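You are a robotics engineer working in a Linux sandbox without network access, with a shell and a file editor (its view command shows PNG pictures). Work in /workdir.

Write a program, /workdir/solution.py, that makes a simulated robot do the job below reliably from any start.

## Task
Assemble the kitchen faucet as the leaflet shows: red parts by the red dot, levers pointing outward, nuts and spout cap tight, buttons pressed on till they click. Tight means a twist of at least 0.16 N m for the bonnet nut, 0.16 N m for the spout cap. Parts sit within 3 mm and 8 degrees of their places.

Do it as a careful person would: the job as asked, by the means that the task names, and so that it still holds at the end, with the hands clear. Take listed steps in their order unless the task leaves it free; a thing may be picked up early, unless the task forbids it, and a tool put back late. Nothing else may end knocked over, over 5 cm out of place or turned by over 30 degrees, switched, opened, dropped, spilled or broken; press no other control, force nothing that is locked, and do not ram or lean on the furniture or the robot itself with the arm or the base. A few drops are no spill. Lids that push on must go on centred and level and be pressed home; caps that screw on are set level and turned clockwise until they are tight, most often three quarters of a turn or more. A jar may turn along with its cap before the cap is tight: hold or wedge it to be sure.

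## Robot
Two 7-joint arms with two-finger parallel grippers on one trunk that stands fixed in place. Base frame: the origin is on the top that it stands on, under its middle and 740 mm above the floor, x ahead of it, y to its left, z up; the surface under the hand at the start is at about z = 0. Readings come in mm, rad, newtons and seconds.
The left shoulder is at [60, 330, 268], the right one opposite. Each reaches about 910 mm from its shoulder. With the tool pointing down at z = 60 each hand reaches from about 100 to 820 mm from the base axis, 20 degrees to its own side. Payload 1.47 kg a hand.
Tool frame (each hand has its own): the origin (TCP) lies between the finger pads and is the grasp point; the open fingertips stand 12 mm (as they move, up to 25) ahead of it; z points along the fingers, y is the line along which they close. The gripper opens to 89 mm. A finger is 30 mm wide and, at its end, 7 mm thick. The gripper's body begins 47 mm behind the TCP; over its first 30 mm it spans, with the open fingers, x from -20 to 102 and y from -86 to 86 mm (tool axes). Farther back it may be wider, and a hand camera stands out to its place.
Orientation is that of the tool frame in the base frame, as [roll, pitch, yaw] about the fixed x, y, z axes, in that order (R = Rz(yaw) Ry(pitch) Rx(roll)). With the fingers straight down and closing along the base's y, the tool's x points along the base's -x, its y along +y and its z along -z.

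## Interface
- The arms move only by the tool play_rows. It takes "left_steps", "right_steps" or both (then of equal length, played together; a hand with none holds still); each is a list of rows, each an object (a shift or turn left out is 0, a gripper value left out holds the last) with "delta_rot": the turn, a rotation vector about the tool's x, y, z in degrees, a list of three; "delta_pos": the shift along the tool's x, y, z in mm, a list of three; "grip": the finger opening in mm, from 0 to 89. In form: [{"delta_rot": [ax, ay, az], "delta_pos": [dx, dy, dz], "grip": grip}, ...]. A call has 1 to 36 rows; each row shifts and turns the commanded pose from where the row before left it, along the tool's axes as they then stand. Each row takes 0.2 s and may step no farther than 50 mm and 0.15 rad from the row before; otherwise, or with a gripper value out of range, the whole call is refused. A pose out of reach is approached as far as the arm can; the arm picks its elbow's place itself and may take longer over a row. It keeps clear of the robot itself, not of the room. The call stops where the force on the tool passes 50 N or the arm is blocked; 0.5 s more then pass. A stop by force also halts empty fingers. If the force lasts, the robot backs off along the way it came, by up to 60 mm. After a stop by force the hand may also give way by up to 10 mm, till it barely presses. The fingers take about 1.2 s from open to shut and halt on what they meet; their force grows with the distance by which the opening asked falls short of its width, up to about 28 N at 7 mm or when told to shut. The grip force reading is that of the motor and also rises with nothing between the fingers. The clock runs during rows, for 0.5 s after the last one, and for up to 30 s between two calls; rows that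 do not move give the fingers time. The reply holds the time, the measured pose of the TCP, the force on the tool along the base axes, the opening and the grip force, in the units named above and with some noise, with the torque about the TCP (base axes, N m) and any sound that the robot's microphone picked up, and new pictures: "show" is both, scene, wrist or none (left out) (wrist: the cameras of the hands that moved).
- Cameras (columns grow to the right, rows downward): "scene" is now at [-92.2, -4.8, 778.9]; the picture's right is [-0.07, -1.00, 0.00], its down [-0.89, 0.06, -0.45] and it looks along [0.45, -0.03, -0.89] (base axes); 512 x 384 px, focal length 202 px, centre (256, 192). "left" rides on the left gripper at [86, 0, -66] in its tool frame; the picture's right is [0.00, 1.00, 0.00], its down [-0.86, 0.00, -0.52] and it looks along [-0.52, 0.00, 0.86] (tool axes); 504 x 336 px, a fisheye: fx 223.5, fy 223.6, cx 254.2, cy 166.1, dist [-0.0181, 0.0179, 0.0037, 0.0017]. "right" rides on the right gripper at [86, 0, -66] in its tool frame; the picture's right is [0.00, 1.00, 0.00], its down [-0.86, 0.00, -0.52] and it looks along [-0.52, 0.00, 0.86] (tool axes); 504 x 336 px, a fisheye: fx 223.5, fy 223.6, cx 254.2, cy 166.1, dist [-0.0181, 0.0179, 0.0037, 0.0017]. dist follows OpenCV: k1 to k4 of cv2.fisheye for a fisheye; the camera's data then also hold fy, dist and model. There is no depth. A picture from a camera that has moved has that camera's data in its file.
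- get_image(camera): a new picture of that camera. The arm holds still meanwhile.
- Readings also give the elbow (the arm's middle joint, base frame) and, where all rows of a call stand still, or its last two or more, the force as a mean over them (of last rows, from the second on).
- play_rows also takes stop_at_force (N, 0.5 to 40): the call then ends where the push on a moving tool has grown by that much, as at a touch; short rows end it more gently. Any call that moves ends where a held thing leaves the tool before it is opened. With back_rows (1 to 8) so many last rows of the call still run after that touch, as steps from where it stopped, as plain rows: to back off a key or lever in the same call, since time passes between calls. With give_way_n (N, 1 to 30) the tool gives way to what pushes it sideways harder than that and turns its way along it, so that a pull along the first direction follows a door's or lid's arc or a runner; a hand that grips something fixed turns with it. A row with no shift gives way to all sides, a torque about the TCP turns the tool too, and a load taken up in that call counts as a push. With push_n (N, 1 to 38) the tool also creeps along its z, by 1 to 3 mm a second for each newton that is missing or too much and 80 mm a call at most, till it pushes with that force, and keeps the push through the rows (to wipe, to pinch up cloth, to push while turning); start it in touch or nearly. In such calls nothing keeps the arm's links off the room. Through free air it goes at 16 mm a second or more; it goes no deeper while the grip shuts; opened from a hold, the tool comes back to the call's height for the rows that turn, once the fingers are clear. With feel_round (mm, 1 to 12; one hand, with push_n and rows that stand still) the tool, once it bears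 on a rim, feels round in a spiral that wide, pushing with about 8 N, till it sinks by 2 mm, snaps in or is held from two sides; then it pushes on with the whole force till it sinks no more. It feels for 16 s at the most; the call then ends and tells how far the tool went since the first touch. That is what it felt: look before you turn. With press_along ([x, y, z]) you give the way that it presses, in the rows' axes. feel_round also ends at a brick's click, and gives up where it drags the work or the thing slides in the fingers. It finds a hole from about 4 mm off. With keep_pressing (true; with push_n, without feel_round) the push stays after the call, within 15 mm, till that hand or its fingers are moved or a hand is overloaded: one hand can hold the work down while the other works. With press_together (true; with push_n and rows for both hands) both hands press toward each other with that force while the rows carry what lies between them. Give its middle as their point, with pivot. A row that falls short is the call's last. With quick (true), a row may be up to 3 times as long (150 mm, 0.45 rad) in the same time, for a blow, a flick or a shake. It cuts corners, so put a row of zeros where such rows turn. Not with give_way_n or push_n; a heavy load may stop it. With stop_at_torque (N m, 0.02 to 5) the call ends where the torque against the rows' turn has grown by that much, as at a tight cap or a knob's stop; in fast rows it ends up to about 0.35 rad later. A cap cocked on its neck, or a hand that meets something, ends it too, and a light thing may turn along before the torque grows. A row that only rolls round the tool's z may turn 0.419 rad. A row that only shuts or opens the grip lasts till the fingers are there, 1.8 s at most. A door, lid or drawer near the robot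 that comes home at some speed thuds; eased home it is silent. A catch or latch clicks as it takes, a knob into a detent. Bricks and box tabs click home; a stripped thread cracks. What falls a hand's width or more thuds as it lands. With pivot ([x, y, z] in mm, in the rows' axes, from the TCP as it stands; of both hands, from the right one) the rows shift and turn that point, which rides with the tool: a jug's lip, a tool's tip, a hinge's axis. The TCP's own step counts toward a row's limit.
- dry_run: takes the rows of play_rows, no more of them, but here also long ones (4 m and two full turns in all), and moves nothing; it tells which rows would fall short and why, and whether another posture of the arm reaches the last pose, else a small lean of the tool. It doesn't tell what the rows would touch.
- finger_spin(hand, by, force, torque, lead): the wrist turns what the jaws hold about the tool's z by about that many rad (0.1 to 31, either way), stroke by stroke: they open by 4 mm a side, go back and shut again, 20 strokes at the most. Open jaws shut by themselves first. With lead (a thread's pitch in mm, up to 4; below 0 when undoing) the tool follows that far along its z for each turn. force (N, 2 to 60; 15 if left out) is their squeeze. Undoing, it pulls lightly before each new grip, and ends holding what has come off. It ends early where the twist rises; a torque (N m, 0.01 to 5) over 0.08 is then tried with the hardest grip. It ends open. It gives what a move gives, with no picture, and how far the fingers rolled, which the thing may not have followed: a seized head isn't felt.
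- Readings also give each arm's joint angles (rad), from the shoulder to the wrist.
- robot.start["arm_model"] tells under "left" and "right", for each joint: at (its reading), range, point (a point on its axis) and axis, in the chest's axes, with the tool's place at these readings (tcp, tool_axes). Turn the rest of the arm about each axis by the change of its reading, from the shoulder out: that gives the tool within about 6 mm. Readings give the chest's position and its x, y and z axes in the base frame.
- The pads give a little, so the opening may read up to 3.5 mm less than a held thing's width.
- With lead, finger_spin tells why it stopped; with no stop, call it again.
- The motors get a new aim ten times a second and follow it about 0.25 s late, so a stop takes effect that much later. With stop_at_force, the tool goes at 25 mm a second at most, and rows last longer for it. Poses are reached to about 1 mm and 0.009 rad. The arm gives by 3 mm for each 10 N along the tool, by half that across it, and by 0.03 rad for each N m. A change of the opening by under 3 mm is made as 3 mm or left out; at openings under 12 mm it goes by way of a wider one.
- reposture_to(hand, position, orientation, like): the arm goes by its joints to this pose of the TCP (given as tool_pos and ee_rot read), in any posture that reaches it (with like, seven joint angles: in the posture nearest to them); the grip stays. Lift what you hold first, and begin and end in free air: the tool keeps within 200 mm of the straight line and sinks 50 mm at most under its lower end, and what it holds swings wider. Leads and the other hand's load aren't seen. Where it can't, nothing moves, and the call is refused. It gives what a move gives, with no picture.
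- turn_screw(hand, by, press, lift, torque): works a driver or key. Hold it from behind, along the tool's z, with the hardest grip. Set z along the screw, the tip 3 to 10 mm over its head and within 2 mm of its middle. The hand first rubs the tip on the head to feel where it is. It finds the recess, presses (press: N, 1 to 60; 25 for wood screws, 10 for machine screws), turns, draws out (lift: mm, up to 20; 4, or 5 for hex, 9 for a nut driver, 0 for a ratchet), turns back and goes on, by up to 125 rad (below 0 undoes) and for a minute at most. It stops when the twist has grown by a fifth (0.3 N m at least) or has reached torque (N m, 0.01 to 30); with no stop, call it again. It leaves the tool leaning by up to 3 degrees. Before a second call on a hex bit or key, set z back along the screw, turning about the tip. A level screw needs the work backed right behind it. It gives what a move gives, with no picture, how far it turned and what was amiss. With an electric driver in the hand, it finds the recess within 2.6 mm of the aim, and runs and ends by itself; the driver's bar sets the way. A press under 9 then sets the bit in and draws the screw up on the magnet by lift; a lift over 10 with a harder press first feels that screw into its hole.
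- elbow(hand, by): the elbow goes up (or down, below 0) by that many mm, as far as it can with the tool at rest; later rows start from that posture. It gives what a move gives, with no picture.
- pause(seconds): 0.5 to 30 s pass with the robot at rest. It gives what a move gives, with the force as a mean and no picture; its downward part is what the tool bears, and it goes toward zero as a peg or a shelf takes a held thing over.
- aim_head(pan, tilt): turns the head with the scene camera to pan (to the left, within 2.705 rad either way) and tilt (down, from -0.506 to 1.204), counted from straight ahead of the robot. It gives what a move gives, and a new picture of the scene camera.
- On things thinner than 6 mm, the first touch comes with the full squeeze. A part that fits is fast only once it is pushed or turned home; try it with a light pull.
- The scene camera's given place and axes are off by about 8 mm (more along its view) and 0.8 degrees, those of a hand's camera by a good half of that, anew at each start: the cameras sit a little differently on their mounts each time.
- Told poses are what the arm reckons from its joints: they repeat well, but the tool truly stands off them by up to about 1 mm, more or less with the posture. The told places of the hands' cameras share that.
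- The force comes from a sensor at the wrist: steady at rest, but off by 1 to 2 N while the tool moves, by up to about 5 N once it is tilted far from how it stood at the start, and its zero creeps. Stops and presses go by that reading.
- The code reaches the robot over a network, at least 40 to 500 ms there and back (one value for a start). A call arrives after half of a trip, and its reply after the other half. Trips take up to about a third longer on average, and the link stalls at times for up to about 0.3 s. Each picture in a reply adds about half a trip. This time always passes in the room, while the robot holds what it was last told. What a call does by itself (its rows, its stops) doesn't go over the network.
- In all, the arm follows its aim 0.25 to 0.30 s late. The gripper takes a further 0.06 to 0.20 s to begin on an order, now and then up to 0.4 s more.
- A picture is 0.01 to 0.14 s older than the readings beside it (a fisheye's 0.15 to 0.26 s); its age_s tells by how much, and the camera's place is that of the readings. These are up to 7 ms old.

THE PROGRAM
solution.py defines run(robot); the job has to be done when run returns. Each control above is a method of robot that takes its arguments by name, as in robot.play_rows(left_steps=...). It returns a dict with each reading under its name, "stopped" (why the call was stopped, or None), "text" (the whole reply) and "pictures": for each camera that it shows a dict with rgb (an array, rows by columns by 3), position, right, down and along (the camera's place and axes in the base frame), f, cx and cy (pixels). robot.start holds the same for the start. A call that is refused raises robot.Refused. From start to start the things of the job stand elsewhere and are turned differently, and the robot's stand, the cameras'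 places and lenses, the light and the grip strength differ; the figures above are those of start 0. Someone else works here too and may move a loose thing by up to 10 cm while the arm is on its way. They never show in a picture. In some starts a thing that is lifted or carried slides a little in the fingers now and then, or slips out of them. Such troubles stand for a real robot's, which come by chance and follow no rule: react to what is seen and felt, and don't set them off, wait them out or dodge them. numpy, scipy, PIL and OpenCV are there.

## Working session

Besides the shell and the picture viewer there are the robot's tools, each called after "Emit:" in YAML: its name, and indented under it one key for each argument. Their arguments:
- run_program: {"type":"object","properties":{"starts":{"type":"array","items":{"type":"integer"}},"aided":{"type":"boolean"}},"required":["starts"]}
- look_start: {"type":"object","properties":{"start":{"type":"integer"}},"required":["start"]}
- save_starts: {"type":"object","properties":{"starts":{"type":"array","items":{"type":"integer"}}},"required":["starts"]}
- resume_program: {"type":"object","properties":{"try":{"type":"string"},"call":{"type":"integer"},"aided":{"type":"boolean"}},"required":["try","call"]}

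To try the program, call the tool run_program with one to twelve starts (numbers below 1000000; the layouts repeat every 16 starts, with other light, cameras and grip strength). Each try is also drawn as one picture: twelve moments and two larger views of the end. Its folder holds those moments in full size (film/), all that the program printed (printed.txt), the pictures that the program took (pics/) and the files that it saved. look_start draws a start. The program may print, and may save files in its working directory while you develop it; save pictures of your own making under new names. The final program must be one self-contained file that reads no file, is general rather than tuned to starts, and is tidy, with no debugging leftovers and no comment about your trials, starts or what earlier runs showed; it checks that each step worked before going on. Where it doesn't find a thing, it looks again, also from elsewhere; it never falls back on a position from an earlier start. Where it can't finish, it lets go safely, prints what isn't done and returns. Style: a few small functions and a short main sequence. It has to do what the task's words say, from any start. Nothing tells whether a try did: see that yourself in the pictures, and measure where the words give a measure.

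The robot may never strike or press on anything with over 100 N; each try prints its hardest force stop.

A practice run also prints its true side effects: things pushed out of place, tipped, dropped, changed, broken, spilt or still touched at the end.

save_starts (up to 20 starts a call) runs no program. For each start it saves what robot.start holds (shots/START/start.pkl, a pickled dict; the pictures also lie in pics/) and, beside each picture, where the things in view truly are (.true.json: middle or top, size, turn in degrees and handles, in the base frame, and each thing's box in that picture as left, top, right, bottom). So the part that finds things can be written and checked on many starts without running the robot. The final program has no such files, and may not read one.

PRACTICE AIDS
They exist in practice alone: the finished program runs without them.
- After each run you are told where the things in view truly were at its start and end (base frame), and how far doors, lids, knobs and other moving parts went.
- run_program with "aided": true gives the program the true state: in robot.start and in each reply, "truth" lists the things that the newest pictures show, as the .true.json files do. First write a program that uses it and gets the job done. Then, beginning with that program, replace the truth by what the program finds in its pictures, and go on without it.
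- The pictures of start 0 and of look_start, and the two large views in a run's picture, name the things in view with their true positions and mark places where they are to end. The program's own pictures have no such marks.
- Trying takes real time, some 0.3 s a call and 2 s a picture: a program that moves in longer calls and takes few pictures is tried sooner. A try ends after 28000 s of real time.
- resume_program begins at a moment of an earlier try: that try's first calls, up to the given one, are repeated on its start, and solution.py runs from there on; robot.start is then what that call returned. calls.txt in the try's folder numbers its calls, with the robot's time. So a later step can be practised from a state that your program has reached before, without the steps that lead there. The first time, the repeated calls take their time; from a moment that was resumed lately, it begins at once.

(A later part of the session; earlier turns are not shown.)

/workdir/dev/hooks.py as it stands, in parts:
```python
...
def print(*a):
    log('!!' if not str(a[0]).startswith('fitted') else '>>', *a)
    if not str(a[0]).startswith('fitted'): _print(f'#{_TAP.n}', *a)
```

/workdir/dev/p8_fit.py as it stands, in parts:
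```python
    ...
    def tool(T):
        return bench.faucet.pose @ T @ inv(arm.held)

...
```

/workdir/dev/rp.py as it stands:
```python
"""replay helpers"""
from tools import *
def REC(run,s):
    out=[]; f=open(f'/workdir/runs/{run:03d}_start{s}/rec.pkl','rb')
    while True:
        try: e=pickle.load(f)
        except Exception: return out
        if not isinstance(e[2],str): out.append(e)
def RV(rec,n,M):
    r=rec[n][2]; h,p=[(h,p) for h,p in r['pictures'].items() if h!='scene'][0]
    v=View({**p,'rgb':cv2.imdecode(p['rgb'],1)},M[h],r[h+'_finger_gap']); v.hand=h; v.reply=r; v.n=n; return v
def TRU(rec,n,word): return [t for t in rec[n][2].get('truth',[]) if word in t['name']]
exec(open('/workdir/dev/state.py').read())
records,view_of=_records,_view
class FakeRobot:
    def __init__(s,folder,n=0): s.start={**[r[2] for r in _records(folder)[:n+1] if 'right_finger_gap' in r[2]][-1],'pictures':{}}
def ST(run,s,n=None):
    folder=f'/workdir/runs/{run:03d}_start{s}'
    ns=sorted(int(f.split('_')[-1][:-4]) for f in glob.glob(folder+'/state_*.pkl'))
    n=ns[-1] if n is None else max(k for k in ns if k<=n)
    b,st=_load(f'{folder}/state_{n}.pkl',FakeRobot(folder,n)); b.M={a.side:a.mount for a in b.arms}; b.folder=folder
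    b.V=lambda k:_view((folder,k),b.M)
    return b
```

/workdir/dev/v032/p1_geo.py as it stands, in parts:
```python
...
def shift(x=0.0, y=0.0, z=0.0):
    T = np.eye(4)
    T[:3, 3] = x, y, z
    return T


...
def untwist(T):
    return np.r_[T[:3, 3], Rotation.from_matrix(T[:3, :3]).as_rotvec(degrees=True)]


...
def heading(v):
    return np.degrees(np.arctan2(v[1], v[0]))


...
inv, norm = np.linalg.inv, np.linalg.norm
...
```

```bash
cd /workdir/dev; awk '/======== FIT nut/{f=1} /======== FIT diverter/{exit} f' ../runs/033_start4014/log.txt | grep -v -E "survey>|>park|study_faucet>|unwind|obstacle" | cut -c1-250 | head -230
```

```text
======== FIT nut after call 128
#131 t=259 L take>approach>travel 16  p=[220.6 228.9  92.6] yaw=-8 F=[-0.2 -0.3 -0.3] Tz=-0.04 g=51.6 
  = approach [0.2s] left square False handle 0 open 52.1 polar [-34.8 170.5  30.2  -9.   17.9 206.7] part in tool [ 3.  -0.  31.1] lean 20
#132 t=260 L take>sight>look 1 {'show': 'wrist'} p=[220.8 228.8  92.6] yaw=-8 F=[-0.3 -0.1 -0.3] Tz=-0.02 g=51.6 
  = sight [0.1s] nut at [191.3 233.3   7.6] yaw 20 lean 0 truth [191.0, 234.0, 8.0] yaw 140.0 tilt 0 err [ 0.3 -0.7 -0.4] merit 0.78
#133 t=261 L fit>take>move 1  p=[217.8 229.   80.4] yaw=-10 F=[-0.2  0.  -0.2] Tz=-0.01 g=51.6 
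#134 t=264 L fit>take>move 11 {'stop_at_force': 8} p=[200.6 232.7  31.8] yaw=-10 F=[ 0.2 -0.2 -0.2] Tz=-0.02 g=51.6 
#135 t=265 L close_on>squeeze>grip 1  p=[200.5 232.8  31.9] yaw=-10 F=[-0.3  0.1 -0.3] Tz=-0.02 g=34.0 
#137 t=267 L persist>fit>lift 4  p=[214.5 230.   74.4] yaw=-10 F=[ 0.   0.  -0.7] Tz=-0.02 g=34.0 
#138 t=268 L fit>lift>look 1 {'show': 'wrist'} p=[214.4 229.8  74.1] yaw=-10 F=[ 0.   0.  -0.6] Tz=-0.02 g=34.0 
  = check_hold [0.1s] held [ 3.1  0.1 30.6] lean 20.0 moved [-0.3  0.1  0.1  0.   0.   0. ] merit 0.79 nut at [205.1 231.2  49.8] yaw 20 lean 0 truth [205.0, 232.0, 50.0] yaw 140.0 tilt 0 err [ 0.1 -0.8 -0.2]
  = fit [0.5s] 
#140 t=272 L let_go>put_down>travel 13  p=[310.1 473.7  71.6] yaw=30 F=[-0.2 -0.3 -0.7] Tz=-0.02 g=34.0 
#141 t=275 L let_go>put_down>move 14 {'stop_at_force': 5} p=[310.7 474.1  33.4] yaw=30 F=[-0.5  0.   0.4] Tz=0.0 g=34.0 stopped in row 14 (left hand): the force on the tool changed by as much as was asked; the commanded pose now lies on the row's lin
  = put_down [0.3s] nut at [302.2 470.3   9.2] yaw 60 lean 0 truth [302.0, 470.0, 8.0] yaw -180.0 tilt 3 err [0.2 0.3 1.2] foot 1.6 polar [ 30.1 287.5  31.4  -0.   20.1 179.8]
#142 t=276 L let_go>release>grip 1  p=[310.7 474.1  33.4] yaw=30 F=[-0.4  0.1  0. ] Tz=-0.01 g=48.4 
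#143 t=278 L persist>let_go>move 5  p=[328.5 484.3  90.6] yaw=30 F=[-0.5  0.1 -0.8] Tz=-0.01 g=48.4 
======== FIT nut after call 143
#145 t=282 L look_around>overlook>travel 11  p=[253.8 441.3 199.7] yaw=30 F=[ 0.3 -0.2 -0.3] Tz=0.0 g=88.4 
#146 t=282 L look_around>overlook>look 1 {'show': 'wrist'} p=[253.9 441.3 199.8] yaw=30 F=[ 0.1 -0.2 -0.2] Tz=0.01 g=88.4 
#148 t=287 L look_around>peek>travel 18  p=[302.2 470.7 132.3] yaw=-80 F=[ 0.  -0.2  0. ] Tz=-0.01 g=88.4 
#149 t=288 L look_around>peek>look 1 {'show': 'wrist'} p=[302.2 470.7 132.4] yaw=-80 F=[-0.2 -0.2  0. ] Tz=0.0 g=88.4 
#151 t=293 L look_around>peek>travel 21  p=[302.3 469.1 132.8] yaw=30 F=[-0.1 -0.1  0.1] Tz=0.0 g=88.4 
#152 t=294 L look_around>peek>look 1 {'show': 'wrist'} p=[302.3 469.1 132.9] yaw=30 F=[-0.1 -0.1  0.2] Tz=-0.01 g=88.4 
#154 t=299 L look_around>peek>travel 21  p=[302.7 471.  132.4] yaw=140 F=[-0.1  0.1  0. ] Tz=-0.01 g=88.4 
#155 t=299 L look_around>peek>look 1 {'show': 'wrist'} p=[302.7 471.  132.4] yaw=140 F=[-0.1  0.  -0.2] Tz=-0.01 g=88.4 
  = search [37.6s] nut [142.2 310.3] [462.2 630.3] views 4
      71 [0.87, 1.0] nut at [303.1 469.6   7.8] yaw 60 lean 1 truth [302.0, 470.0, 8.0] yaw -180.0 tilt 0 err [ 1.1 -0.4 -0.2]
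      71 [0.87, 1.0] nut at [303.2 469.6   7.6] yaw -0 lean 0 truth [302.0, 470.0, 8.0] yaw -180.0 tilt 0 err [ 1.2 -0.4 -0.4]
      71 [0.87, 1.0] nut at [303.2 469.6   7.6] yaw -0 lean 0 truth [302.0, 470.0, 8.0] yaw -180.0 tilt 0 err [ 1.2 -0.4 -0.4]
      71 [0.86, 1.0] nut at [303.1 469.7   8.2] yaw 60 lean 2 truth [302.0, 470.0, 8.0] yaw -180.0 tilt 0 err [ 1.1 -0.3  0.2]
#158 t=337 L take>approach>travel 28  p=[233.9 291.8  86.3] yaw=-30 F=[-0.3 -0.1  0. ] Tz=-0.03 g=52.4 
  = approach [0.2s] left square False handle 0 open 52.1 polar [ -8.9 150.8  30.5  11.   27.9 158.5] part in tool [ 7.4  0.  30.9] lean 30
#159 t=337 L take>sight>look 1 {'show': 'wrist'} p=[233.9 291.8  86.3] yaw=-30 F=[-0.1 -0.1  0.1] Tz=-0.02 g=52.4 
  = sight [0.1s] nut at [200.1 311.2   7.6] yaw 0 lean 0 truth [200.0, 311.0, 8.0] yaw 60.0 tilt 0 err [ 0.1  0.2 -0.4] merit 0.79
#160 t=338 L fit>take>move 1  p=[230.4 293.4  73.9] yaw=-30 F=[-0.2  0.3  0. ] Tz=0.01 g=52.4 
#161 t=341 L fit>take>move 10 {'stop_at_force': 8} p=[210.  305.6  32.5] yaw=-30 F=[-0.3  0.   0. ] Tz=-0.02 g=52.4 
#162 t=342 L close_on>squeeze>grip 1  p=[210.  305.8  32.7] yaw=-30 F=[-0.3 -0.5  0. ] Tz=-0.05 g=34.0 
#164 t=344 L persist>fit>lift 4  p=[227.4 295.   73. ] yaw=-30 F=[-0.2  0.  -0.3] Tz=-0.02 g=34.0 
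#165 t=345 L fit>lift>look 1 {'show': 'wrist'} p=[227.3 295.1  72.6] yaw=-30 F=[-0.1  0.  -0.2] Tz=-0.02 g=34.0 
  = check_hold [0.1s] held [ 7.5  0.  31.6] lean 29.9 moved [ 0.  -0.1 -0.1  0.   0.1 -0. ] merit 0.75 nut at [217.5 300.8  47.4] yaw 0 lean 1 truth [218.0, 301.0, 47.0] yaw 60.0 tilt 0 err [-0.5 -0.2  0.4]
  = fit [38.8s] 
#167 t=350 L let_go>put_down>travel 22  p=[551.8 336.9  72.7] yaw=90 F=[-0.5 -0.5 -0.7] Tz=0.02 g=34.0 
#168 t=354 L let_go>put_down>move 14 {'stop_at_force': 5} p=[552.  337.1  32.6] yaw=89 F=[-0.7 -0.3  0.8] Tz=0.01 g=34.0 
  = put_down [0.3s] nut at [550.1 329.1   7.4] yaw 120 lean 0 truth [552.0, 327.0, 8.0] yaw 180.0 tilt 0 err [-1.9  2.1 -0.6] foot -0.3 polar [  1.  490.2  31.  -29.6   0.7 268.5]
#169 t=355 L let_go>release>grip 1  p=[552.1 337.   31.6] yaw=89 F=[-0.1 -0.2 -0.1] Tz=-0.01 g=48.4 
#170 t=357 L persist>let_go>move 5  p=[551.5 366.9  84.3] yaw=89 F=[-0.3  0.  -0.4] Tz=0.01 g=48.4 
======== FIT nut after call 170
#172 t=362 L look_around>overlook>travel 18  p=[493.9 327.7 199.7] yaw=0 F=[-0.3  0.2 -0.1] Tz=-0.01 g=88.4 
#173 t=363 L look_around>overlook>look 1 {'show': 'wrist'} p=[493.9 327.7 199.7] yaw=0 F=[-0.4  0.2 -0.1] Tz=-0.01 g=88.4 
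#175 t=369 L look_around>peek>travel 25  p=[550.2 328.9 133.1] yaw=-110 F=[-0.2 -0.3 -0.2] Tz=-0.01 g=88.4 
#176 t=370 L look_around>peek>look 1 {'show': 'wrist'} p=[550.2 328.9 133.3] yaw=-110 F=[-0.1 -0.4 -0.1] Tz=-0.01 g=88.4 
#178 t=374 L look_around>peek>travel 21  p=[549.3 327.7 131.6] yaw=0 F=[ 0.1  0.1 -0.2] Tz=-0.01 g=88.4 
#179 t=375 L look_around>peek>look 1 {'show': 'wrist'} p=[549.3 327.7 131.7] yaw=0 F=[ 0.  -0.1 -0.3] Tz=-0.02 g=88.4 
#181 t=380 L look_around>peek>travel 21  p=[550.9 328.5 133.4] yaw=110 F=[-0.1 -0.3  0.2] Tz=-0.01 g=88.4 
#182 t=381 L look_around>peek>look 1 {'show': 'wrist'} p=[550.9 328.5 133.4] yaw=110 F=[-0.1 -0.3  0.2] Tz=-0.02 g=88.4 
  = search [38.0s] nut [390.1 169.1] [710.1 489.1] views 4
      74 [0.88, 1.0] nut at [552.5 326.    7.4] yaw 119 lean 0 truth [552.0, 327.0, 8.0] yaw 180.0 tilt 0 err [ 0.5 -1.  -0.6]
      74 [0.88, 1.0] nut at [552.5 326.    7.4] yaw 119 lean 0 truth [552.0, 327.0, 8.0] yaw 180.0 tilt 0 err [ 0.5 -1.  -0.6]
      74 [0.88, 1.0] nut at [552.5 325.9   7.6] yaw -1 lean 0 truth [552.0, 327.0, 8.0] yaw 180.0 tilt 0 err [ 0.5 -1.1 -0.4]
      74 [0.88, 1.0] nut at [552.5 325.9   7.6] yaw -1 lean 0 truth [552.0, 327.0, 8.0] yaw 180.0 tilt 0 err [ 0.5 -1.1 -0.4]
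#185 t=416 L take>approach>travel 17  p=[551.2 327.9  96.5] yaw=29 F=[-0.3  0.1 -0.1] Tz=-0.02 g=52.4 
  = approach [0.1s] left square True handle 0 open 52.1 polar [ -0.5 492.5  27.2  -0.    0.  209.9] part in tool [ 0.   0.  27.2] lean 0
#186 t=417 L take>sight>look 1 {'show': 'wrist'} p=[551.2 327.9  96.5] yaw=29 F=[-0.3  0.  -0.3] Tz=-0.01 g=52.4 
  = sight [0.1s] nut at [552.6 325.9   7.6] yaw -0 lean 0 truth [552.0, 327.0, 8.0] yaw 180.0 tilt 0 err [ 0.6 -1.1 -0.4] merit 0.79
#187 t=418 L fit>take>move 1  p=[553.2 326.7  85.8] yaw=30 F=[-0.4 -0.5 -0.2] Tz=-0.01 g=52.4 
#188 t=421 L fit>take>move 12 {'stop_at_force': 8} p=[553.7 326.2  28.6] yaw=30 F=[-0.2 -0.2  0.4] Tz=-0.01 g=52.4 
#189 t=423 L close_on>squeeze>grip 1  p=[553.7 325.9  29.8] yaw=29 F=[-0.5  0.   0.3] Tz=-0.01 g=34.0 
#191 t=424 L persist>fit>lift 4  p=[553.9 327.1  74.6] yaw=29 F=[-0.2 -0.1 -0.3] Tz=-0.02 g=34.0 
#192 t=425 L fit>lift>look 1 {'show': 'wrist'} p=[554.1 326.9  74.3] yaw=29 F=[-0.4  0.1 -0.4] Tz=-0.01 g=34.0 
  = check_hold [0.1s] held [ 0.5  0.1 25.9] lean 0.0 moved [ 0.5  0.2 -0.1  0.  -0.  -0. ] merit 0.78 nut at [553.5 326.2  53.1] yaw -1 lean 0 truth [553.0, 327.0, 52.0] yaw 179.0 tilt 0 err [ 0.5 -0.8  1.1]
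#194 t=429 L insert>bring>travel 16  p=[400.8 100.8 163.6] yaw=90 F=[-0.2 -0.2 -0.3] Tz=-0.01 g=34.0 
#195 t=430 L insert>aim>look 1 {'show': 'wrist'} p=[400.9 100.8 163.5] yaw=90 F=[-0.3 -0.1 -0.3] Tz=-0.02 g=34.0 
  = check_hold [0.1s] held [ 0.7  0.1 25.9] lean 0.1 moved [ 0.2  0.1 -0.   0.  -0.1 -0. ] merit 0.63 nut at [401.5 100.  142.5] yaw 60 lean 1 truth [402.0, 100.0, 141.0] yaw -120.0 tilt 1 err [-0.5  0.   1.5]
#196 t=431 L insert>aim>move 1  p=[400.  100.9 164.7] yaw=90 F=[-0.4 -0.2 -0.4] Tz=-0.01 g=34.0 
#197 t=432 L insert>aim>look 1 {'show': 'wrist'} p=[400.  100.9 164.7] yaw=90 F=[-0.3 -0.3 -0.3] Tz=-0.01 g=34.0 
  = check_hold [0.1s] held [ 0.7  0.2 25.9] lean 0.2 moved [ 0.1 -0.  -0.   0.  -0.1  0. ] merit 0.64 nut at [400.5  99.9 143.6] yaw 60 lean 0 truth [401.0, 100.0, 142.0] yaw -120.0 tilt 0 err [-0.5 -0.1  1.6]
#198 t=433 L insert>aim>move 1  p=[398.9 101.9 165.2] yaw=90 F=[-0.1  0.1 -0.3] Tz=-0.02 g=34.0 
#199 t=434 L insert>aim>look 1 {'show': 'wrist'} p=[399.  102.  165.1] yaw=90 F=[ 0.   0.3 -0.2] Tz=-0.01 g=34.0 
  = check_hold [0.1s] held [ 0.7  0.2 26. ] lean 0.2 moved [ 0.  -0.  -0.   0.  -0.1  0. ] merit 0.64 nut at [399.7 101.1 144.1] yaw 60 lean 0 truth [400.0, 101.0, 143.0] yaw -120.0 tilt 0 err [-0.3  0.1  1.1]
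  = aim [0.5s] goal [399.8 100.2 105.6] part [400.  100.8  79.6]
#200 t=436 L insert>lower>move 9 {'stop_at_force': 6} p=[398.9 102.5 121. ] yaw=90 F=[-0.3  0.  -0.2] Tz=-0.01 g=34.0 
#201 t=438 L insert>lower>move 7 {'stop_at_force': 6} p=[399.3 102.7 109.2] yaw=90 F=[-0.9  0.4  0.1] Tz=0.0 g=34.0 stopped in row 7 (left hand): the force on the tool changed by as much as was asked; the commanded pose now lies on the row's line, as
  = lower [0.0s] True above goal [-0.  1.  1.]
#202 t=442 L fit>screw>roll 12 {'stop_at_torque': 0.1} p=[397.7 100.7 108.1] yaw=-169 F=[-4.6  0.1  1.3] Tz=0.02 g=34.0 
#203 t=443 L regrip>release>grip 1  p=[397.7 100.7 108.1] yaw=-170 F=[ 0.   0.3 -0.2] Tz=-0.01 g=48.4 
#204 t=446 L screw>regrip>roll 11  p=[399.6 102.  108.3] yaw=71 F=[-0.4  0.2 -0.1] Tz=-0.01 g=48.4 
#205 t=447 L screw>regrip>move 1  p=[399.7 102.9 108. ] yaw=71 F=[-0.6  0.  -0.3] Tz=-0.01 g=48.4 
#206 t=448 L close_on>squeeze>grip 1  p=[400.  102.8 108.2] yaw=71 F=[ 0.5  0.  -0.2] Tz=0.01 g=34.0 
#207 t=452 L fit>screw>roll 11 {'stop_at_torque': 0.1} p=[397.4 100.7 107.1] yaw=-169 F=[-3.  -4.5  1.1] Tz=0.01 g=34.0 
#208 t=453 L regrip>release>grip 1  p=[397.3 100.7 107. ] yaw=-170 F=[-0.1 -0.1  0.3] Tz=-0.01 g=48.4 
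#209 t=456 L screw>regrip>roll 11  p=[399.9 103.  106.8] yaw=71 F=[-0.2  0.2 -0.1] Tz=-0.01 g=48.4 
#210 t=457 L screw>regrip>move 1  p=[399.2 103.1 106.8] yaw=71 F=[-0.1  0.1 -0.1] Tz=-0.01 g=48.4 
#211 t=458 L close_on>squeeze>grip 1  p=[399.8 103.2 107.5] yaw=71 F=[ 2.3 -0.2  0. ] Tz=0.01 g=34.0 
#212 t=462 L fit>screw>roll 11 {'stop_at_torque': 0.1} p=[397.2 100.8 106.2] yaw=-169 F=[-3.1 -5.5  0.4] Tz=0.01 g=34.0 
#213 t=464 L regrip>release>grip 1  p=[397.2 100.7 106.1] yaw=-169 F=[-0.3 -0.1 -0.2] Tz=-0.01 g=48.4 
#214 t=466 L screw>regrip>roll 11  p=[399.  104.  105.9] yaw=72 F=[-0.3 -0.1 -0.4] Tz=-0.01 g=48.4 
#215 t=467 L screw>regrip>move 1  p=[399.4 102.9 105.4] yaw=71 F=[-0.2 -0.2 -0.3] Tz=-0.01 g=48.4 
#216 t=468 L close_on>squeeze>grip 1  p=[399.8 102.5 105.6] yaw=71 F=[ 1.  -1.  -0.1] Tz=0.02 g=34.0 
#217 t=471 L fit>screw>roll 11 {'stop_at_torque': 0.1} p=[397.5 100.7 104.9] yaw=-169 F=[-3.6 -3.8  1.4] Tz=0.02 g=34.0 
#218 t=473 L regrip>release>grip 1  p=[397.4 100.7 104.9] yaw=-170 F=[-0.2 -0.1 -0.2] Tz=0.0 g=48.4 
#219 t=476 L screw>regrip>roll 11  p=[400.2 102.6 104.6] yaw=71 F=[-0.4  0.4 -0.4] Tz=-0.01 g=48.4 
#220 t=477 L screw>regrip>move 1  p=[398.5 103.7 104.5] yaw=71 F=[-0.5  0.2 -0.3] Tz=0.0 g=48.4 
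#221 t=478 L close_on>squeeze>grip 1  p=[400.  103.5 105.1] yaw=71 F=[ 2.3  0.2 -0.4] Tz=0.0 g=34.0 
#222 t=479 L fit>screw>roll 1 {'stop_at_torque': 0.1} p=[400.5 103.3 105.1] yaw=60 F=[ 4.1 -0.8 -0.4] Tz=0.02 g=34.0 
#223 t=481 L regrip>release>grip 1  p=[400.5 103.4 105. ] yaw=60 F=[-0.2  0.  -0.3] Tz=-0.01 g=48.4 
#224 t=481 L screw>regrip>roll 1  p=[400.5 103.3 105.1] yaw=60 F=[-0.1  0.3 -0.2] Tz=-0.01 g=48.4 
#225 t=482 L screw>regrip>move 1  p=[397.5 103.4 104.9] yaw=60 F=[-0.7  0.7  0. ] Tz=-0.01 g=48.4 
#226 t=484 L close_on>squeeze>grip 1  p=[400.3 102.4 105.7] yaw=60 F=[ 2.8 -1.7 -0.5] Tz=-0.01 g=34.0 
#227 t=500 L persist>fit>screw finger_spin {'by': 4.0, 'force': 60, 'torque': 0.25, 'lead': 1.6} p=[398.9 101.4 105.3] yaw=-31 F=[-0.4  0.1 -0.1] Tz=-0.02 g=51.6 fingers rolled: 1.466 | strokes: 3 | stopped: the twist at the wrist rose to the torque 
#228 t=500 L screw>press>move 1  p=[399.1 103.2 127.5] yaw=-30 F=[-0.3  0.9 -0.3] Tz=-0.02 g=51.6 
#229 t=502 L screw>press>grip 1  p=[399.  103.  127.4] yaw=-30 F=[-0.5  0.9 -0.5] Tz=-0.01 g=20.4 
#230 t=505 L screw>press>move 14 {'stop_at_force': 4} p=[399.5 103.5 115.4] yaw=-30 F=[-0.9  0.5  0.2] Tz=-0.01 g=20.4 stopped in row 14 (left hand): the force on the tool changed by as much as was asked; the commanded pose now lies on the row's line
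#231 t=506 L screw>press>move 1  p=[398.7 102.7 126.5] yaw=-31 F=[-0.5  0.  -0.1] Tz=-0.02 g=20.4 
  = press [0.0s] height -2.8
!! the nut has not come down its thread
#232 t=508 L let_go>release>grip 1  p=[398.9 102.7 126.5] yaw=-31 F=[-0.6 -0.1 -0.1] Tz=-0.02 g=34.4 
#233 t=509 L persist>let_go>move 4  p=[398.7 103.5 172.5] yaw=-31 F=[-0.2  0.5  0. ] Tz=-0.01 g=34.4 
======== FIT nut after call 233
#235 t=512 L look_around>overlook>travel 7  p=[349.3 133.3 199.6] yaw=-34 F=[-0.7  0.2 -0.3] Tz=0.0 g=88.8 
#236 t=513 L look_around>overlook>look 1 {'show': 'wrist'} p=[349.4 133.3 199.6] yaw=-34 F=[-0.6  0.3 -0.3] Tz=-0.01 g=88.8 
#238 t=517 L look_around>peek>travel 18  p=[397.1  99.3 133.4] yaw=-144 F=[-0.7  0.6 -0.1] Tz=-0.01 g=88.8 
#239 t=518 L look_around>peek>look 1 {'show': 'wrist'} p=[397.   99.4 133.5] yaw=-144 F=[-0.8  0.5 -0.1] Tz=-0.02 g=88.8 
#241 t=523 L look_around>peek>travel 21  p=[395.2  98.  132.7] yaw=-35 F=[ 0.   0.4 -0.4] Tz=-0.02 g=88.8 
#242 t=524 L look_around>peek>look 1 {'show': 'wrist'} p=[395.2  98.  132.7] yaw=-35 F=[ 0.   0.4 -0.3] Tz=-0.02 g=88.8 
#244 t=529 L look_around>peek>travel 21  p=[398.   98.9 132.6] yaw=76 F=[-0.3  0.4 -0.2] Tz=-0.02 g=88.8 
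#245 t=530 L look_around>peek>look 1 {'show': 'wrist'} p=[398.   99.  132.7] yaw=76 F=[-0.3  0.3 -0.1] Tz=-0.01 g=88.8 
  = search [34.8s] nut [237.4 -60.7] [557.4 259.3] views 4
      47 [0.71, 1.0] nut at [399.9 101.   83.1] yaw -1 lean 1 truth [400.0, 102.0, 83.0] yaw -121.0 tilt 0 err [-0.1 -1.   0.1]
      46 [0.69, 1.0] nut at [399.8 101.3  82.9] yaw -3 lean 2 truth [400.0, 102.0, 83.0] yaw -121.0 tilt 0 err [-0.2 -0.7 -0.1]
      41 [0.64, 1.0] nut at [400.2 100.9  83. ] yaw 175 lean 4 truth [400.0, 102.0, 83.0] yaw -121.0 tilt 0 err [ 0.2 -1.1 -0. ]
      38 [0.63, 1.0] nut at [399.8 100.6  83.2] yaw 175 lean 5 truth [400.0, 102.0, 83.0] yaw -121.0 tilt 0 err [-0.2 -1.4  0.2]
#250 t=575 R take>approach>travel 36  p=[410.3  92.2 150.2] yaw=28 F=[0.5 0.5 0.1] Tz=0.01 g=52.0 
#251 t=576 R take>approach>travel 3  p=[400.8 101.6 148.7] yaw=29 F=[0.  0.7 0. ] Tz=0.01 g=52.0 
  = approach [0.4s] right square True handle 0 open 52.1 polar [ 51.8 549.2 102.7  -0.3   0.9 157.5] part in tool [ 0.   0.  27.2] lean 0
#252 t=577 R take>sight>look 1 {'show': 'wrist'} p=[400.8 101.6 148.7] yaw=29 F=[0.  0.9 0.1] Tz=0.01 g=52.0 
  = sight [0.1s] nut at [400.5 102.2  83.1] yaw -1 lean 1 truth [400.0, 102.0, 83.0] yaw -121.0 tilt 0 err [0.5 0.2 0.1] merit 0.65
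#253 t=578 R fit>take>move 1  p=[399.5 103.5 136.6] yaw=29 F=[0.  0.5 0.1] Tz=0.0 g=52.0 
#254 t=580 R fit>take>move 7 {'stop_at_force': 8} p=[401.1 102.3 102. ] yaw=30 F=[ 0.2  0.7 -0.1] Tz=0.01 g=52.0 
#255 t=581 R close_on>squeeze>grip 1  p=[400.9 102.6 102.1] yaw=29 F=[-0.8  2.7  0. ] Tz=-0.14 g=34.0 
#256 t=582 R fit>screw>roll 5 {'stop_at_torque': 0.1} p=[400.8 102.5 102.1] yaw=28 F=[-1.4  1.8  1.1] Tz=-0.5 g=34.0 stopped in row 2 (right hand): the torque grew by the amount asked; the commanded pose is now the measured one
#257 t=584 R regrip>release>grip 1  p=[400.8 102.5 102. ] yaw=29 F=[ 0.2  0.4 -0.1] Tz=0.01 g=48.4 
#258 t=585 R screw>regrip>roll 6  p=[400.9 102.5 101.9] yaw=149 F=[ 0.1  0.2 -0.4] Tz=0.01 g=48.4 
#259 t=586 R screw>regrip>move 1  p=[399.7 102.1 102.1] yaw=149 F=[0.1 0.7 0.3] Tz=0.01 g=48.4 
#260 t=588 R close_on>squeeze>grip 1  p=[399.9 102.4 102.4] yaw=149 F=[0.2 1.5 1.4] Tz=-0.22 g=34.0 
#261 t=601 R persist>fit>screw finger_spin {'by': 4.0, 'force': 60, 'torque': 0.25, 'lead': 1.6} p=[399.8 102.6 102.1] yaw=147 F=[0.1 0.4 0.3] Tz=0.01 g=51.2 fingers rolled: 0.017 | strokes: 2 | stopped: the twist at the wrist rose to the torque aske
#262 t=602 R screw>press>move 1  p=[399.8 102.1 125.5] yaw=147 F=[0.1 0.4 0.5] Tz=0.01 g=51.6 
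#263 t=603 R screw>press>grip 1  p=[399.9 102.1 125.5] yaw=147 F=[0.  0.5 0.1] Tz=0.01 g=20.4 
#264 t=606 R screw>press>move 14 {'stop_at_force': 4} p=[399.7 102.2 115.4] yaw=147 F=[ 0.1 -0.1  0.7] Tz=0.01 g=20.4 stopped in row 13 (right hand): the force on the tool changed by as much as was asked; the commanded pose now lies on the row's line
#265 t=607 R screw>press>move 1  p=[400.6 101.3 124.4] yaw=147 F=[ 0.1  0.6 -0.1] Tz=0.01 g=20.4 
  = press [0.0s] height -0.6
#266 t=608 R inspect>release>grip 1  p=[400.6 101.4 124.3] yaw=147 F=[-0.1  0.4  0. ] Tz=0.01 g=34.4 
#267 t=610 R fit>inspect>move 3  p=[399.6 100.7 166.7] yaw=147 F=[0.2 0.2 0. ] Tz=0.01 g=34.4 
#268 t=611 R fit>inspect>grip 1  p=[399.6 100.8 166.8] yaw=147 F=[-0.1  0.7  0. ] Tz=0.01 g=70.4 
#269 t=612 R fit>inspect>look 1 {'show': 'wrist'} p=[399.6 100.8 166.8] yaw=147 F=[0.  0.6 0. ] Tz=0.01 g=70.4 
  = inspect [0.2s] off seat [-0.3  0.  -0.   0.   0.  -3.4] merit 0.63 nut at [400.1 101.6  82.7] yaw -4 lean 0 truth [400.0, 102.0, 83.0] yaw -124.0 tilt 0 err [ 0.1 -0.4 -0.3]
  = fit [36.3s] 
>> fitted: nut
======== FIT nut after call 269
#278 t=632 L take>approach>travel 14  p=[304.  471.5  97.3] yaw=30 F=[-0.6  0.1 -0.1] Tz=-0.01 g=52.0 
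  = approach [0.4s] left square True handle 0 open 52.1 polar [ 29.8 280.6  27.5   0.1   0.9 179.9] part in tool [ 0.  -0.  27.2] lean 0
#279 t=633 L take>sight>look 1 {'show': 'wrist'} p=[304.1 471.5  97.5] yaw=30 F=[-0.5  0.1 -0.1] Tz=-0.01 g=52.0 
  = sight [0.1s] nut at [303.4 469.3   7.8] yaw 60 lean 1 truth [302.0, 470.0, 8.0] yaw -180.0 tilt 0 err [ 1.4 -0.7 -0.2] merit 0.82
#280 t=634 L fit>take>move 1  p=[305.5 470.5  84.8] yaw=30 F=[-0.3  0.5 -0.2] Tz=-0.01 g=52.0 
#281 t=637 L fit>take>move 11 {'stop_at_force': 8} p=[304.2 470.7  29.4] yaw=30 F=[-0.9  0.1 -0.2] Tz=-0.02 g=52.0 
#282 t=638 L close_on>squeeze>grip 1  p=[304.1 470.7  29.3] yaw=30 F=[-0.9  0.2 -0.1] Tz=-0.02 g=34.0 
#284 t=640 L persist>fit>lift 4  p=[304.9 470.4  75.1] yaw=30 F=[-0.6  0.2 -0.5] Tz=-0.03 g=34.0 
#285 t=641 L fit>lift>look 1 {'show': 'wrist'} p=[304.8 470.4  74.8] yaw=30 F=[-0.6  0.2 -0.6] Tz=-0.01 g=34.0 
  = check_hold [0.1s] held [-0.2  0.1 26.4] lean 0.1 moved [-0.3  0.1 -0.  -0.  -0.1  0. ] merit 0.78 nut at [303.8 469.2  53.3] yaw 60 lean 1 truth [303.0, 470.0, 53.0] yaw 180.0 tilt 0 err [ 0.8 -0.8  0.3]
#287 t=647 L insert>bring>travel 28  p=[ 400.8 -100.9  163.3] yaw=30 F=[-0.5  0.4 -0.9] Tz=-0.01 g=34.0 
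#288 t=648 L insert>aim>look 1 {'show': 'wrist'} p=[ 400.9 -100.7  163.4] yaw=30 F=[-0.6  0.4 -0.9] Tz=-0.02 g=34.0 
  = check_hold [0.1s] held [-0.2  0.2 26.4] lean 0.2 moved [-0.1 -0.  -0.  -0.  -0.1  0. ] merit 0.66 nut at [ 399.9 -101.8  141.6] yaw 60 lean 0 truth [401.0, -101.0, 142.0] yaw -180.0 tilt 1 err [-1.1 -0.8 -0.4]
#289 t=649 L insert>aim>move 1  p=[ 401.  -103.   164.6] yaw=30 F=[-0.5  0.5 -0.9] Tz=-0.01 g=34.0 
#290 t=650 L insert>aim>look 1 {'show': 'wrist'} p=[ 401.  -102.8  164.5] yaw=30 F=[-0.4  0.5 -0.9] Tz=-0.02 g=34.0 
  = check_hold [0.1s] held [-0.2  0.2 26.4] lean 0.2 moved [-0.1 -0.  -0.  -0.  -0.1  0. ] merit 0.66 nut at [ 399.9 -103.9  142.9] yaw 60 lean 0 truth [401.0, -103.0, 143.0] yaw -180.0 tilt 1 err [-1.1 -0.9 -0.1]
#291 t=651 L insert>aim>move 1  p=[ 399.8 -101.7  165.4] yaw=30 F=[-0.7  0.3 -0.8] Tz=-0.01 g=34.0 
#292 t=652 L insert>aim>look 1 {'show': 'wrist'} p=[ 399.9 -101.8  165.4] yaw=30 F=[-0.7  0.2 -0.8] Tz=-0.02 g=34.0 
  = check_hold [0.1s] held [-0.3  0.2 26.5] lean 0.3 moved [-0.  -0.  -0.  -0.  -0.1 -0. ] merit 0.65 nut at [ 398.7 -103.1  143.6] yaw 60 lean 1 truth [400.0, -102.0, 144.0] yaw -180.0 tilt 1 err [-1.3 -1.1 -0.4]
  = aim [0.6s] goal [ 399.2 -102.9  105.6] part [ 399.  -103.3   79.2]
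#293 t=654 L insert>lower>move 9 {'stop_at_force': 6} p=[ 399.5 -101.8  121.3] yaw=30 F=[-0.8  0.2 -0.3] Tz=-0.02 g=34.0 
#294 t=656 L insert>lower>move 7 {'stop_at_force': 6} p=[ 400.  -101.9  112.7] yaw=30 F=[-0.6  0.2 -0.5] Tz=-0.01 g=34.0 stopped in row 7 (left hand): the force on the tool changed by as much as was asked; the commanded pose now lies on the row's lin
#295 t=674 L fit>insert>lower 3 {'push_n': 8, 'feel_round': 4} p=[ 400.2 -102.3  107. ] yaw=30 F=[ 2.5 -6.7  4.3] Tz=-0.01 g=34.0 the left tool went since the first touch: [-0.1, -0.2, -1.8]
  = lower [0.0s] True above goal [-0.1 -0.3 -1.5]
#296 t=677 L fit>screw>roll 10 {'stop_at_torque': 0.1} p=[ 397.2 -102.7  106.5] yaw=173 F=[-2.5 -3.6  7.4] Tz=0.01 g=34.0 
#297 t=678 L regrip>release>grip 1  p=[ 397.1 -102.7  106.4] yaw=173 F=[-0.6  0.5 -0.2] Tz=-0.01 g=48.4 
#298 t=681 L screw>regrip>roll 11  p=[398.  -97.4  99.8] yaw=53 F=[-0.5  0.5 -0.4] Tz=-0.01 g=48.4 
#299 t=682 L screw>regrip>move 1  p=[ 399.3 -103.6  100.2] yaw=53 F=[-0.7  0.  -0.5] Tz=-0.02 g=48.4 
#300 t=684 L close_on>squeeze>grip 1  p=[ 398.6 -103.    99.9] yaw=53 F=[-2.5  1.4  0.2] Tz=-0.03 g=34.0 
#301 t=687 L fit>screw>roll 11 {'stop_at_torque': 0.1} p=[ 398.6 -103.3   99.1] yaw=173 F=[-3.8  2.2  0.2] Tz=0.0 g=34.0 
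#302 t=688 L regrip>release>grip 1  p=[ 399.5 -103.1   99.2] yaw=173 F=[-0.3  0.7 -0.2] Tz=-0.02 g=48.0 
#303 t=691 L screw>regrip>roll 11  p=[ 399.5 -102.8   98.8] yaw=53 F=[-0.2  0.5 -0.6] Tz=-0.02 g=48.0 
#304 t=692 L screw>regrip>move 1  p=[ 399.7 -102.8   98.7] yaw=53 F=[-0.6  0.5 -0.5] Tz=0.0 g=48.0 
#305 t=693 L close_on>squeeze>grip 1  p=[ 399.1 -102.4   98.7] yaw=53 F=[-2.5  2.2  0.2] Tz=-0.01 g=34.0 
#306 t=697 L fit>screw>roll 11 {'stop_at_torque': 0.1} p=[ 397.8 -102.9   97.9] yaw=173 F=[-5.3  1.4  0. ] Tz=0.02 g=34.0 
#307 t=698 L regrip>release>grip 1  p=[ 397.8 -102.9   97.8] yaw=173 F=[-0.8  0.6 -0.5] Tz=-0.01 g=48.0 
#308 t=701 L screw>regrip>roll 11  p=[ 400.8 -102.3   97.6] yaw=53 F=[-0.6  0.2 -1. ] Tz=-0.02 g=48.0 
#309 t=702 L screw>regrip>move 1  p=[ 399.3 -102.8   97.4] yaw=53 F=[-0.5  0.6 -0.5] Tz=-0.02 g=48.0 
#310 t=703 L close_on>squeeze>grip 1  p=[ 399.  -102.5   97.5] yaw=53 F=[-1.9  1.7  0. ] Tz=-0.02 g=34.0 
#311 t=707 L fit>screw>roll 11 {'stop_at_torque': 0.1} p=[ 398.4 -103.1   96.8] yaw=173 F=[-3.3  0.1 -0.3] Tz=0.0 g=34.0 
#312 t=708 L regrip>release>grip 1  p=[ 399.4 -102.8   96.9] yaw=173 F=[-0.7  0.6 -0.4] Tz=-0.02 g=48.0 
#313 t=711 L screw>regrip>roll 11  p=[ 399.5 -102.4   97. ] yaw=54 F=[-0.6  0.6 -0.5] Tz=-0.02 g=48.0 
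#314 t=712 L screw>regrip>move 1  p=[ 399.7 -102.8   96.7] yaw=53 F=[-1.3  0.8 -0.3] Tz=-0.02 g=48.0 
#315 t=713 L close_on>squeeze>grip 1  p=[ 399.1 -102.5   96.9] yaw=53 F=[-3.2  2.2  0.3] Tz=-0.03 g=34.0 
#316 t=714 L fit>screw>roll 3 {'stop_at_torque': 0.1} p=[ 399.4 -103.1   96.7] yaw=-0 F=[-3.5  0.9  0.2] Tz=0.0 g=34.0 
#317 t=715 L regrip>release>grip 1  p=[ 400.2 -103.    96.4] yaw=0 F=[-0.9  0.2 -0.9] Tz=-0.02 g=48.0 
#318 t=717 L screw>regrip>roll 3  p=[ 400.  -103.2   96.2] yaw=60 F=[-0.7  0.2 -0.7] Tz=-0.01 g=48.0 
#319 t=718 L screw>regrip>move 1  p=[ 400.3 -102.1   96.1] yaw=60 F=[-0.8  0.2 -0.7] Tz=-0.01 g=48.0 
#320 t=719 L close_on>squeeze>grip 1  p=[ 399.1 -102.1   95.9] yaw=60 F=[-2.6  1.7  0.1] Tz=-0.04 g=34.0 
#321 t=736 L persist>fit>screw finger_spin {'by': 4.0, 'force': 60, 'torque': 0.25, 'lead': 1.6} p=[ 398.7 -103.1   95.2] yaw=-32 F=[-0.8  0.3 -0.3] Tz=-0.01 g=51.2 fingers rolled: 2.321 | strokes: 3 | stopped: the twist at the wrist rose to the torq
#322 t=737 L screw>press>move 1  p=[ 400.  -102.7  127.4] yaw=-33 F=[-0.5  0.1 -0.1] Tz=-0.01 g=51.2 
#323 t=738 L screw>press>grip 1  p=[ 399.6 -102.3  127.6] yaw=-33 F=[-0.7  0.2 -0.3] Tz=-0.02 g=20.0 
#324 t=742 L screw>press>move 14 {'stop_at_force': 4} p=[ 399.9 -102.4  115.4] yaw=-32 F=[-0.7  0.4  0.2] Tz=-0.01 g=20.0 stopped in row 14 (left hand): the force on the tool changed by as much as was asked; the commanded pose now lies on the row's l
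#325 t=743 L screw>press>move 1  p=[ 399.1 -102.   127.1] yaw=-32 F=[-0.8  0.7 -0.4] Tz=-0.02 g=20.0 
  = press [0.0s] height -3.1
!! the nut has not come down its thread
#326 t=744 L let_go>release>grip 1  p=[ 399.8 -102.4  127.3] yaw=-32 F=[-0.6  0.5 -0.3] Tz=-0.02 g=34.0 
#327 t=746 L persist>let_go>move 3  p=[ 399.9 -102.4  173.1] yaw=-32 F=[-0.9  0.3 -0.4] Tz=-0.01 g=34.0 
======== FIT nut after call 327
#332 t=761 R look_around>overlook>travel 25  p=[ 347.6 -136.8  198.6] yaw=34 F=[0.4 0.3 0.6] Tz=0.01 g=88.8 
#333 t=762 R look_around>overlook>look 1 {'show': 'wrist'} p=[ 347.7 -136.9  198.7] yaw=34 F=[0.2 0.3 0.3] Tz=0.0 g=88.8 
#335 t=768 R look_around>peek>travel 24  p=[ 396.1 -103.8  130.4] yaw=-76 F=[-0.1  0.6  0.5] Tz=0.01 g=88.8 
#336 t=769 R look_around>peek>look 1 {'show': 'wrist'} p=[ 396.1 -103.8  130.4] yaw=-76 F=[0.2 0.2 0.4] Tz=0.01 g=88.8 
#338 t=774 R look_around>peek>travel 21  p=[ 396.4 -103.6  129.8] yaw=34 F=[0.3 0.1 0.5] Tz=0.02 g=88.8 
#339 t=774 R look_around>peek>look 1 {'show': 'wrist'} p=[ 396.3 -103.6  129.8] yaw=34 F=[0.2 0.  0.4] Tz=0.02 g=88.8 
#341 t=780 R look_around>peek>travel 21  p=[ 396.3 -103.7  130. ] yaw=144 F=[-0.1  0.3  0.7] Tz=0.01 g=88.8 
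#342 t=780 R look_around>peek>look 1 {'show': 'wrist'} p=[ 396.3 -103.8  130. ] yaw=144 F=[-0.2  0.3  0.3] Tz=0.02 g=88.8 
  = search [35.8s] nut [ 236.5 -263.4] [556.5  56.6] views 4
      40 [0.64, 0.97] nut at [ 400.6 -101.9   83.5] yaw -4 lean 2 truth [400.0, -102.0, 83.0] yaw 177.0 tilt 0 err [0.6 0.1 0.5]
      39 [0.64, 0.97] nut at [ 400.6 -101.8   83.5] yaw -3 lean 3 truth [400.0, -102.0, 83.0] yaw 177.0 tilt 0 err [0.6 0.2 0.5]
#345 t=816 R take>approach>travel 23  p=[ 401.8 -101.1  148.5] yaw=26 F=[0.1 0.4 0.4] Tz=0.02 g=52.0 
```

```bash
cd /workdir/dev; cat > t65.py <<'E'
from rp import *
import sys
rec=REC(33,int(sys.argv[1])); M={'left':np.eye(4),'right':np.eye(4)}
for n,(name,kw,r) in enumerate(rec):
    if any(h!='scene' for h in r.get('pictures',{})) and n and n<int(sys.argv[2]):
        v=RV(rec,n,M); h=v.hand
        if h!=sys.argv[3]: continue
        T=shift(*r[h+'_tool_pos']); T[:3,:3]=Rotation.from_euler('xyz',r[h+'_ee_rot']).as_matrix()
        print(n,h[0],round(r['time_s']),T[:3,3],round(heading(T[:,0])),'base',v.tool[:3,3]-T[:3,3],'tool',untwist(inv(T)@v.tool))
E
python3 t65.py 4014 420 left
```

```text
30 l 54 [213.7 551.8 260.4] 55 base [ 0.36 -0.57 -2.65] tool [-1.14  0.62  2.4   0.04  0.12 -0.06]
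33 l 58 [424.3 540.8 260.8] 30 base [-0.1  -0.3  -2.92] tool [-1.23  0.21  2.66 -0.06  0.06 -0.03]
36 l 62 [300.5 351.9 261.6] 5 base [ 0.08  0.04 -3.03] tool [-0.95 -0.04  2.88  0.01  0.06  0.05]
39 l 65 [439.4 295.8 260.5] -5 base [ 0.19 -0.02 -2.79] tool [-0.78  0.01  2.69  0.01  0.06  0.04]
42 l 69 [405.4  88.3 261.4] -35 base [ 0.31  0.49 -3.21] tool [-1.13 -0.59  3.    0.03  0.09 -0.03]
45 l 72 [274.6 179.9 261.1] -35 base [-0.01  0.22 -2.74] tool [-1.06 -0.17  2.53  0.14  0.02 -0.01]
48 l 75 [196.6  72.9 261.8] -62 base [ 0.27  0.27 -3.05] tool [-1.14 -0.36  2.84  0.1   0.03  0.03]
51 l 95 [400.4  48.5 177.5] -160 base [ 1.97  0.21 -2.42] tool [-1.92 -0.48  2.42 -0.08 -0.1   0.03]
54 l 100 [399.1 -50.7 177.8] -88 base [ 0.54  1.39 -2.33] tool [-1.37 -0.59  2.34  0.06  0.   -0.04]
57 l 106 [399.3  49.1 177.8] 0 base [-0.85 -0.07 -2.72] tool [-0.86  0.06  2.72  0.05  0.04 -0.01]
60 l 110 [402.  -50.3 177.9] 72 base [-0.11 -1.17 -2.73] tool [-1.16  0.26  2.73 -0.05  0.04 -0.02]
84 l 196 [488.1 244.4 109.2] 14 base [-1.03 -0.2  -2.91] tool [-1.04 -0.05  2.91  0.04  0.06 -0.05]
88 l 200 [488.5 242.6 110.2] -13 base [-1.08  0.63 -2.43] tool [-1.19 -0.36  2.43  0.09  0.02 -0.  ]
94 l 207 [489.  242.4 109.9] -15 base [-0.79  0.41 -2.84] tool [-0.86 -0.19  2.84  0.05  0.07 -0.01]
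97 l 212 [401.1 101.5 166.8] -90 base [ 0.89  1.17 -2.55] tool [-1.18 -0.88  2.55  0.08  0.03  0.05]
99 l 214 [399.3 100.3 166.9] -90 base [ 0.56  1.49 -2.72] tool [-1.49 -0.56  2.72  0.09  0.01  0.03]
105 l 223 [399.8 100.  158.3] -90 base [ 0.45  1.58 -2.53] tool [-1.59 -0.45  2.53  0.14 -0.09  0.01]
109 l 230 [387.2 226.8 110.3] -3 base [-1.15 -0.12 -2.8 ] tool [-1.15  0.18  2.8   0.02  0.04  0.02]
113 l 233 [387.4 228.2 110.5] -16 base [-1.08  0.43 -2.62] tool [-1.16 -0.11  2.62  0.05  0.11  0.06]
119 l 240 [387.7 227.3 109.6] -14 base [-0.98  0.15 -2.71] tool [-1.    0.09  2.71  0.02  0.04 -0.03]
122 l 245 [ 400.1 -102.9  166.2] 0 base [-0.93  0.12 -2.75] tool [-0.94 -0.12  2.75  0.06  0.    0.02]
128 l 254 [ 400.7 -103.2  158.5] -1 base [-1.04 -0.12 -2.85] tool [-1.04  0.14  2.84  0.    0.05  0.05]
132 l 260 [220.8 228.8  92.6] -8 base [-1.93  0.11 -1.92] tool [-1.14  0.14  2.47  0.09  0.1   0.02]
138 l 268 [214.4 229.8  74.1] -10 base [-1.97  0.11 -2.01] tool [-1.16  0.25  2.56  0.03  0.08 -0.07]
146 l 282 [253.9 441.3 199.8] 30 base [ 0.15 -0.27 -2.8 ] tool [-0.96  0.3   2.63  0.02  0.06 -0.01]
149 l 288 [302.2 470.7 132.4] -80 base [ 0.02  1.4  -2.67] tool [-1.36 -0.27  2.67  0.05 -0.    0.08]
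152 l 294 [302.3 469.1 132.9] 30 base [-0.84 -0.74 -2.95] tool [-1.08  0.22  2.96 -0.    0.07 -0.  ]
155 l 299 [302.7 471.  132.4] 140 base [ 1.79 -1.19 -2.53] tool [-2.14  0.23  2.53 -0.06 -0.07  0.05]
159 l 337 [233.9 291.8  86.3] -30 base [-1.66  1.3  -1.46] tool [-1.07 -0.29  2.31 -0.03  0.06 -0.06]
165 l 345 [227.3 295.1  72.6] -30 base [-1.86  1.14 -1.65] tool [-1.08 -0.06  2.51  0.04  0.02  0.05]
173 l 363 [493.9 327.7 199.7] 0 base [ 0.13 -0.23 -3.01] tool [-0.91  0.22  2.87  0.05  0.07  0.04]
176 l 370 [550.2 328.9 133.3] -110 base [ 1.04  1.48 -2.45] tool [-1.75 -0.48  2.44  0.04 -0.08 -0.02]
179 l 375 [549.3 327.7 131.7] 0 base [-1.03 -0.1  -2.93] tool [-1.04  0.1   2.93 -0.03  0.03  0.05]
182 l 381 [550.9 328.5 133.4] 110 base [ 0.83 -1.27 -2.7 ] tool [-1.48  0.35  2.7  -0.1   0.   -0.01]
186 l 417 [551.2 327.9  96.5] 29 base [-0.89 -0.57 -2.77] tool [-1.05  0.07  2.77 -0.02  0.09 -0.03]
192 l 425 [554.1 326.9  74.3] 29 base [-1.04 -0.77 -2.83] tool [-1.27  0.15  2.84  0.    0.04 -0.02]
195 l 430 [400.9 100.8 163.5] 90 base [ 0.43 -1.52 -2.66] tool [-1.53  0.44  2.65 -0.09  0.01  0.01]
197 l 432 [400.  100.9 164.7] 90 base [ 0.33 -1.6  -2.72] tool [-1.58  0.34  2.72 -0.09  0.03  0.01]
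199 l 434 [399.  102.  165.1] 90 base [ 0.41 -1.49 -2.63] tool [-1.48  0.42  2.64 -0.08  0.04  0.02]
236 l 513 [349.4 133.3 199.6] -34 base [ 0.16 -0.04 -2.73] tool [-0.78 -0.06  2.62  0.07  0.1   0.03]
239 l 518 [397.   99.4 133.5] -144 base [ 1.65  0.99 -2.65] tool [-1.92 -0.16  2.65 -0.02 -0.03  0.04]
242 l 524 [395.2  98.  132.7] -35 base [-0.67  0.91 -2.73] tool [-1.08 -0.36  2.73  0.08  0.04  0.04]
245 l 530 [398.   99.  132.7] 76 base [ 0.26 -1.32 -2.58] tool [-1.2   0.58  2.59  0.   -0.04  0.05]
279 l 633 [304.1 471.5  97.5] 30 base [-0.72 -1.1  -2.72] tool [-1.12  0.59  2.74  0.02  0.05  0.01]
285 l 641 [304.8 470.4  74.8] 30 base [-0.62 -0.84 -2.69] tool [-0.91  0.41  2.7  -0.    0.05 -0.  ]
288 l 648 [ 400.9 -100.7  163.4] 30 base [-0.87 -0.89 -2.93] tool [-1.19  0.34  2.93 -0.01  0.07 -0.01]
290 l 650 [ 401.  -102.8  164.5] 30 base [-0.9  -0.79 -2.7 ] tool [-1.16  0.24  2.7   0.01  0.05 -0.01]
292 l 652 [ 399.9 -101.8  165.4] 30 base [-1.07 -0.91 -2.9 ] tool [-1.37  0.26  2.91 -0.02  0.05 -0.01]
370 l 872 [239.2  15.4  95.8] -75 base [ 0.17  1.37 -2.77] tool [-1.28 -0.52  2.77  0.08 -0.05 -0.04]
376 l 880 [237.2  12.3  84.9] -75 base [ 0.2   1.26 -2.5 ] tool [-1.16 -0.51  2.5   0.07 -0.03 -0.02]
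379 l 884 [401.7 100.9 176.1] -30 base [-0.9  0.6 -2.6] tool [-1.07 -0.07  2.6   0.05  0.03  0.02]
381 l 886 [400.7  99.8 176. ] -30 base [-0.41  0.89 -2.72] tool [-0.8  -0.56  2.72 -0.03  0.04 -0.02]
383 l 888 [402.2 101.  176.6] -30 base [-1.01  0.43 -2.48] tool [-1.07  0.14  2.49  0.09  0.04 -0.04]
385 l 890 [400.8  99.8 176. ] -30 base [-0.6   0.64 -2.78] tool [-0.82 -0.25  2.79  0.09  0.04 -0.03]
392 l 901 [401.6 100.5 169.2] -30 base [-0.85  0.76 -2.83] tool [-1.1  -0.23  2.84  0.05  0.09 -0.01]
396 l 906 [324.5 293.7  95.5] 0 base [-0.9   0.02 -2.52] tool [-0.89 -0.02  2.53  0.07 -0.01 -0.05]
402 l 913 [323.2 294.   85. ] 0 base [-1.03  0.02 -2.79] tool [-1.03 -0.02  2.79 -0.02  0.06  0.05]
409 l 922 [327.9 233.2 201. ] -20 base [ 0.01  0.17 -3.28] tool [-1.16 -0.16  3.07  0.01  0.01  0.05]
412 l 929 [381.5 214.  133.3] -130 base [ 1.2   0.91 -2.47] tool [-1.46 -0.35  2.47  0.03 -0.04  0.01]
415 l 934 [380.2 212.6 132.9] -20 base [-0.96  0.52 -2.77] tool [-1.07 -0.16  2.77  0.02  0.03  0.01]
418 l 940 [381.6 213.4 133.2] 90 base [ 0.86 -1.94 -2.7 ] tool [-1.93  0.84  2.71 -0.08 -0.03  0.04]
```

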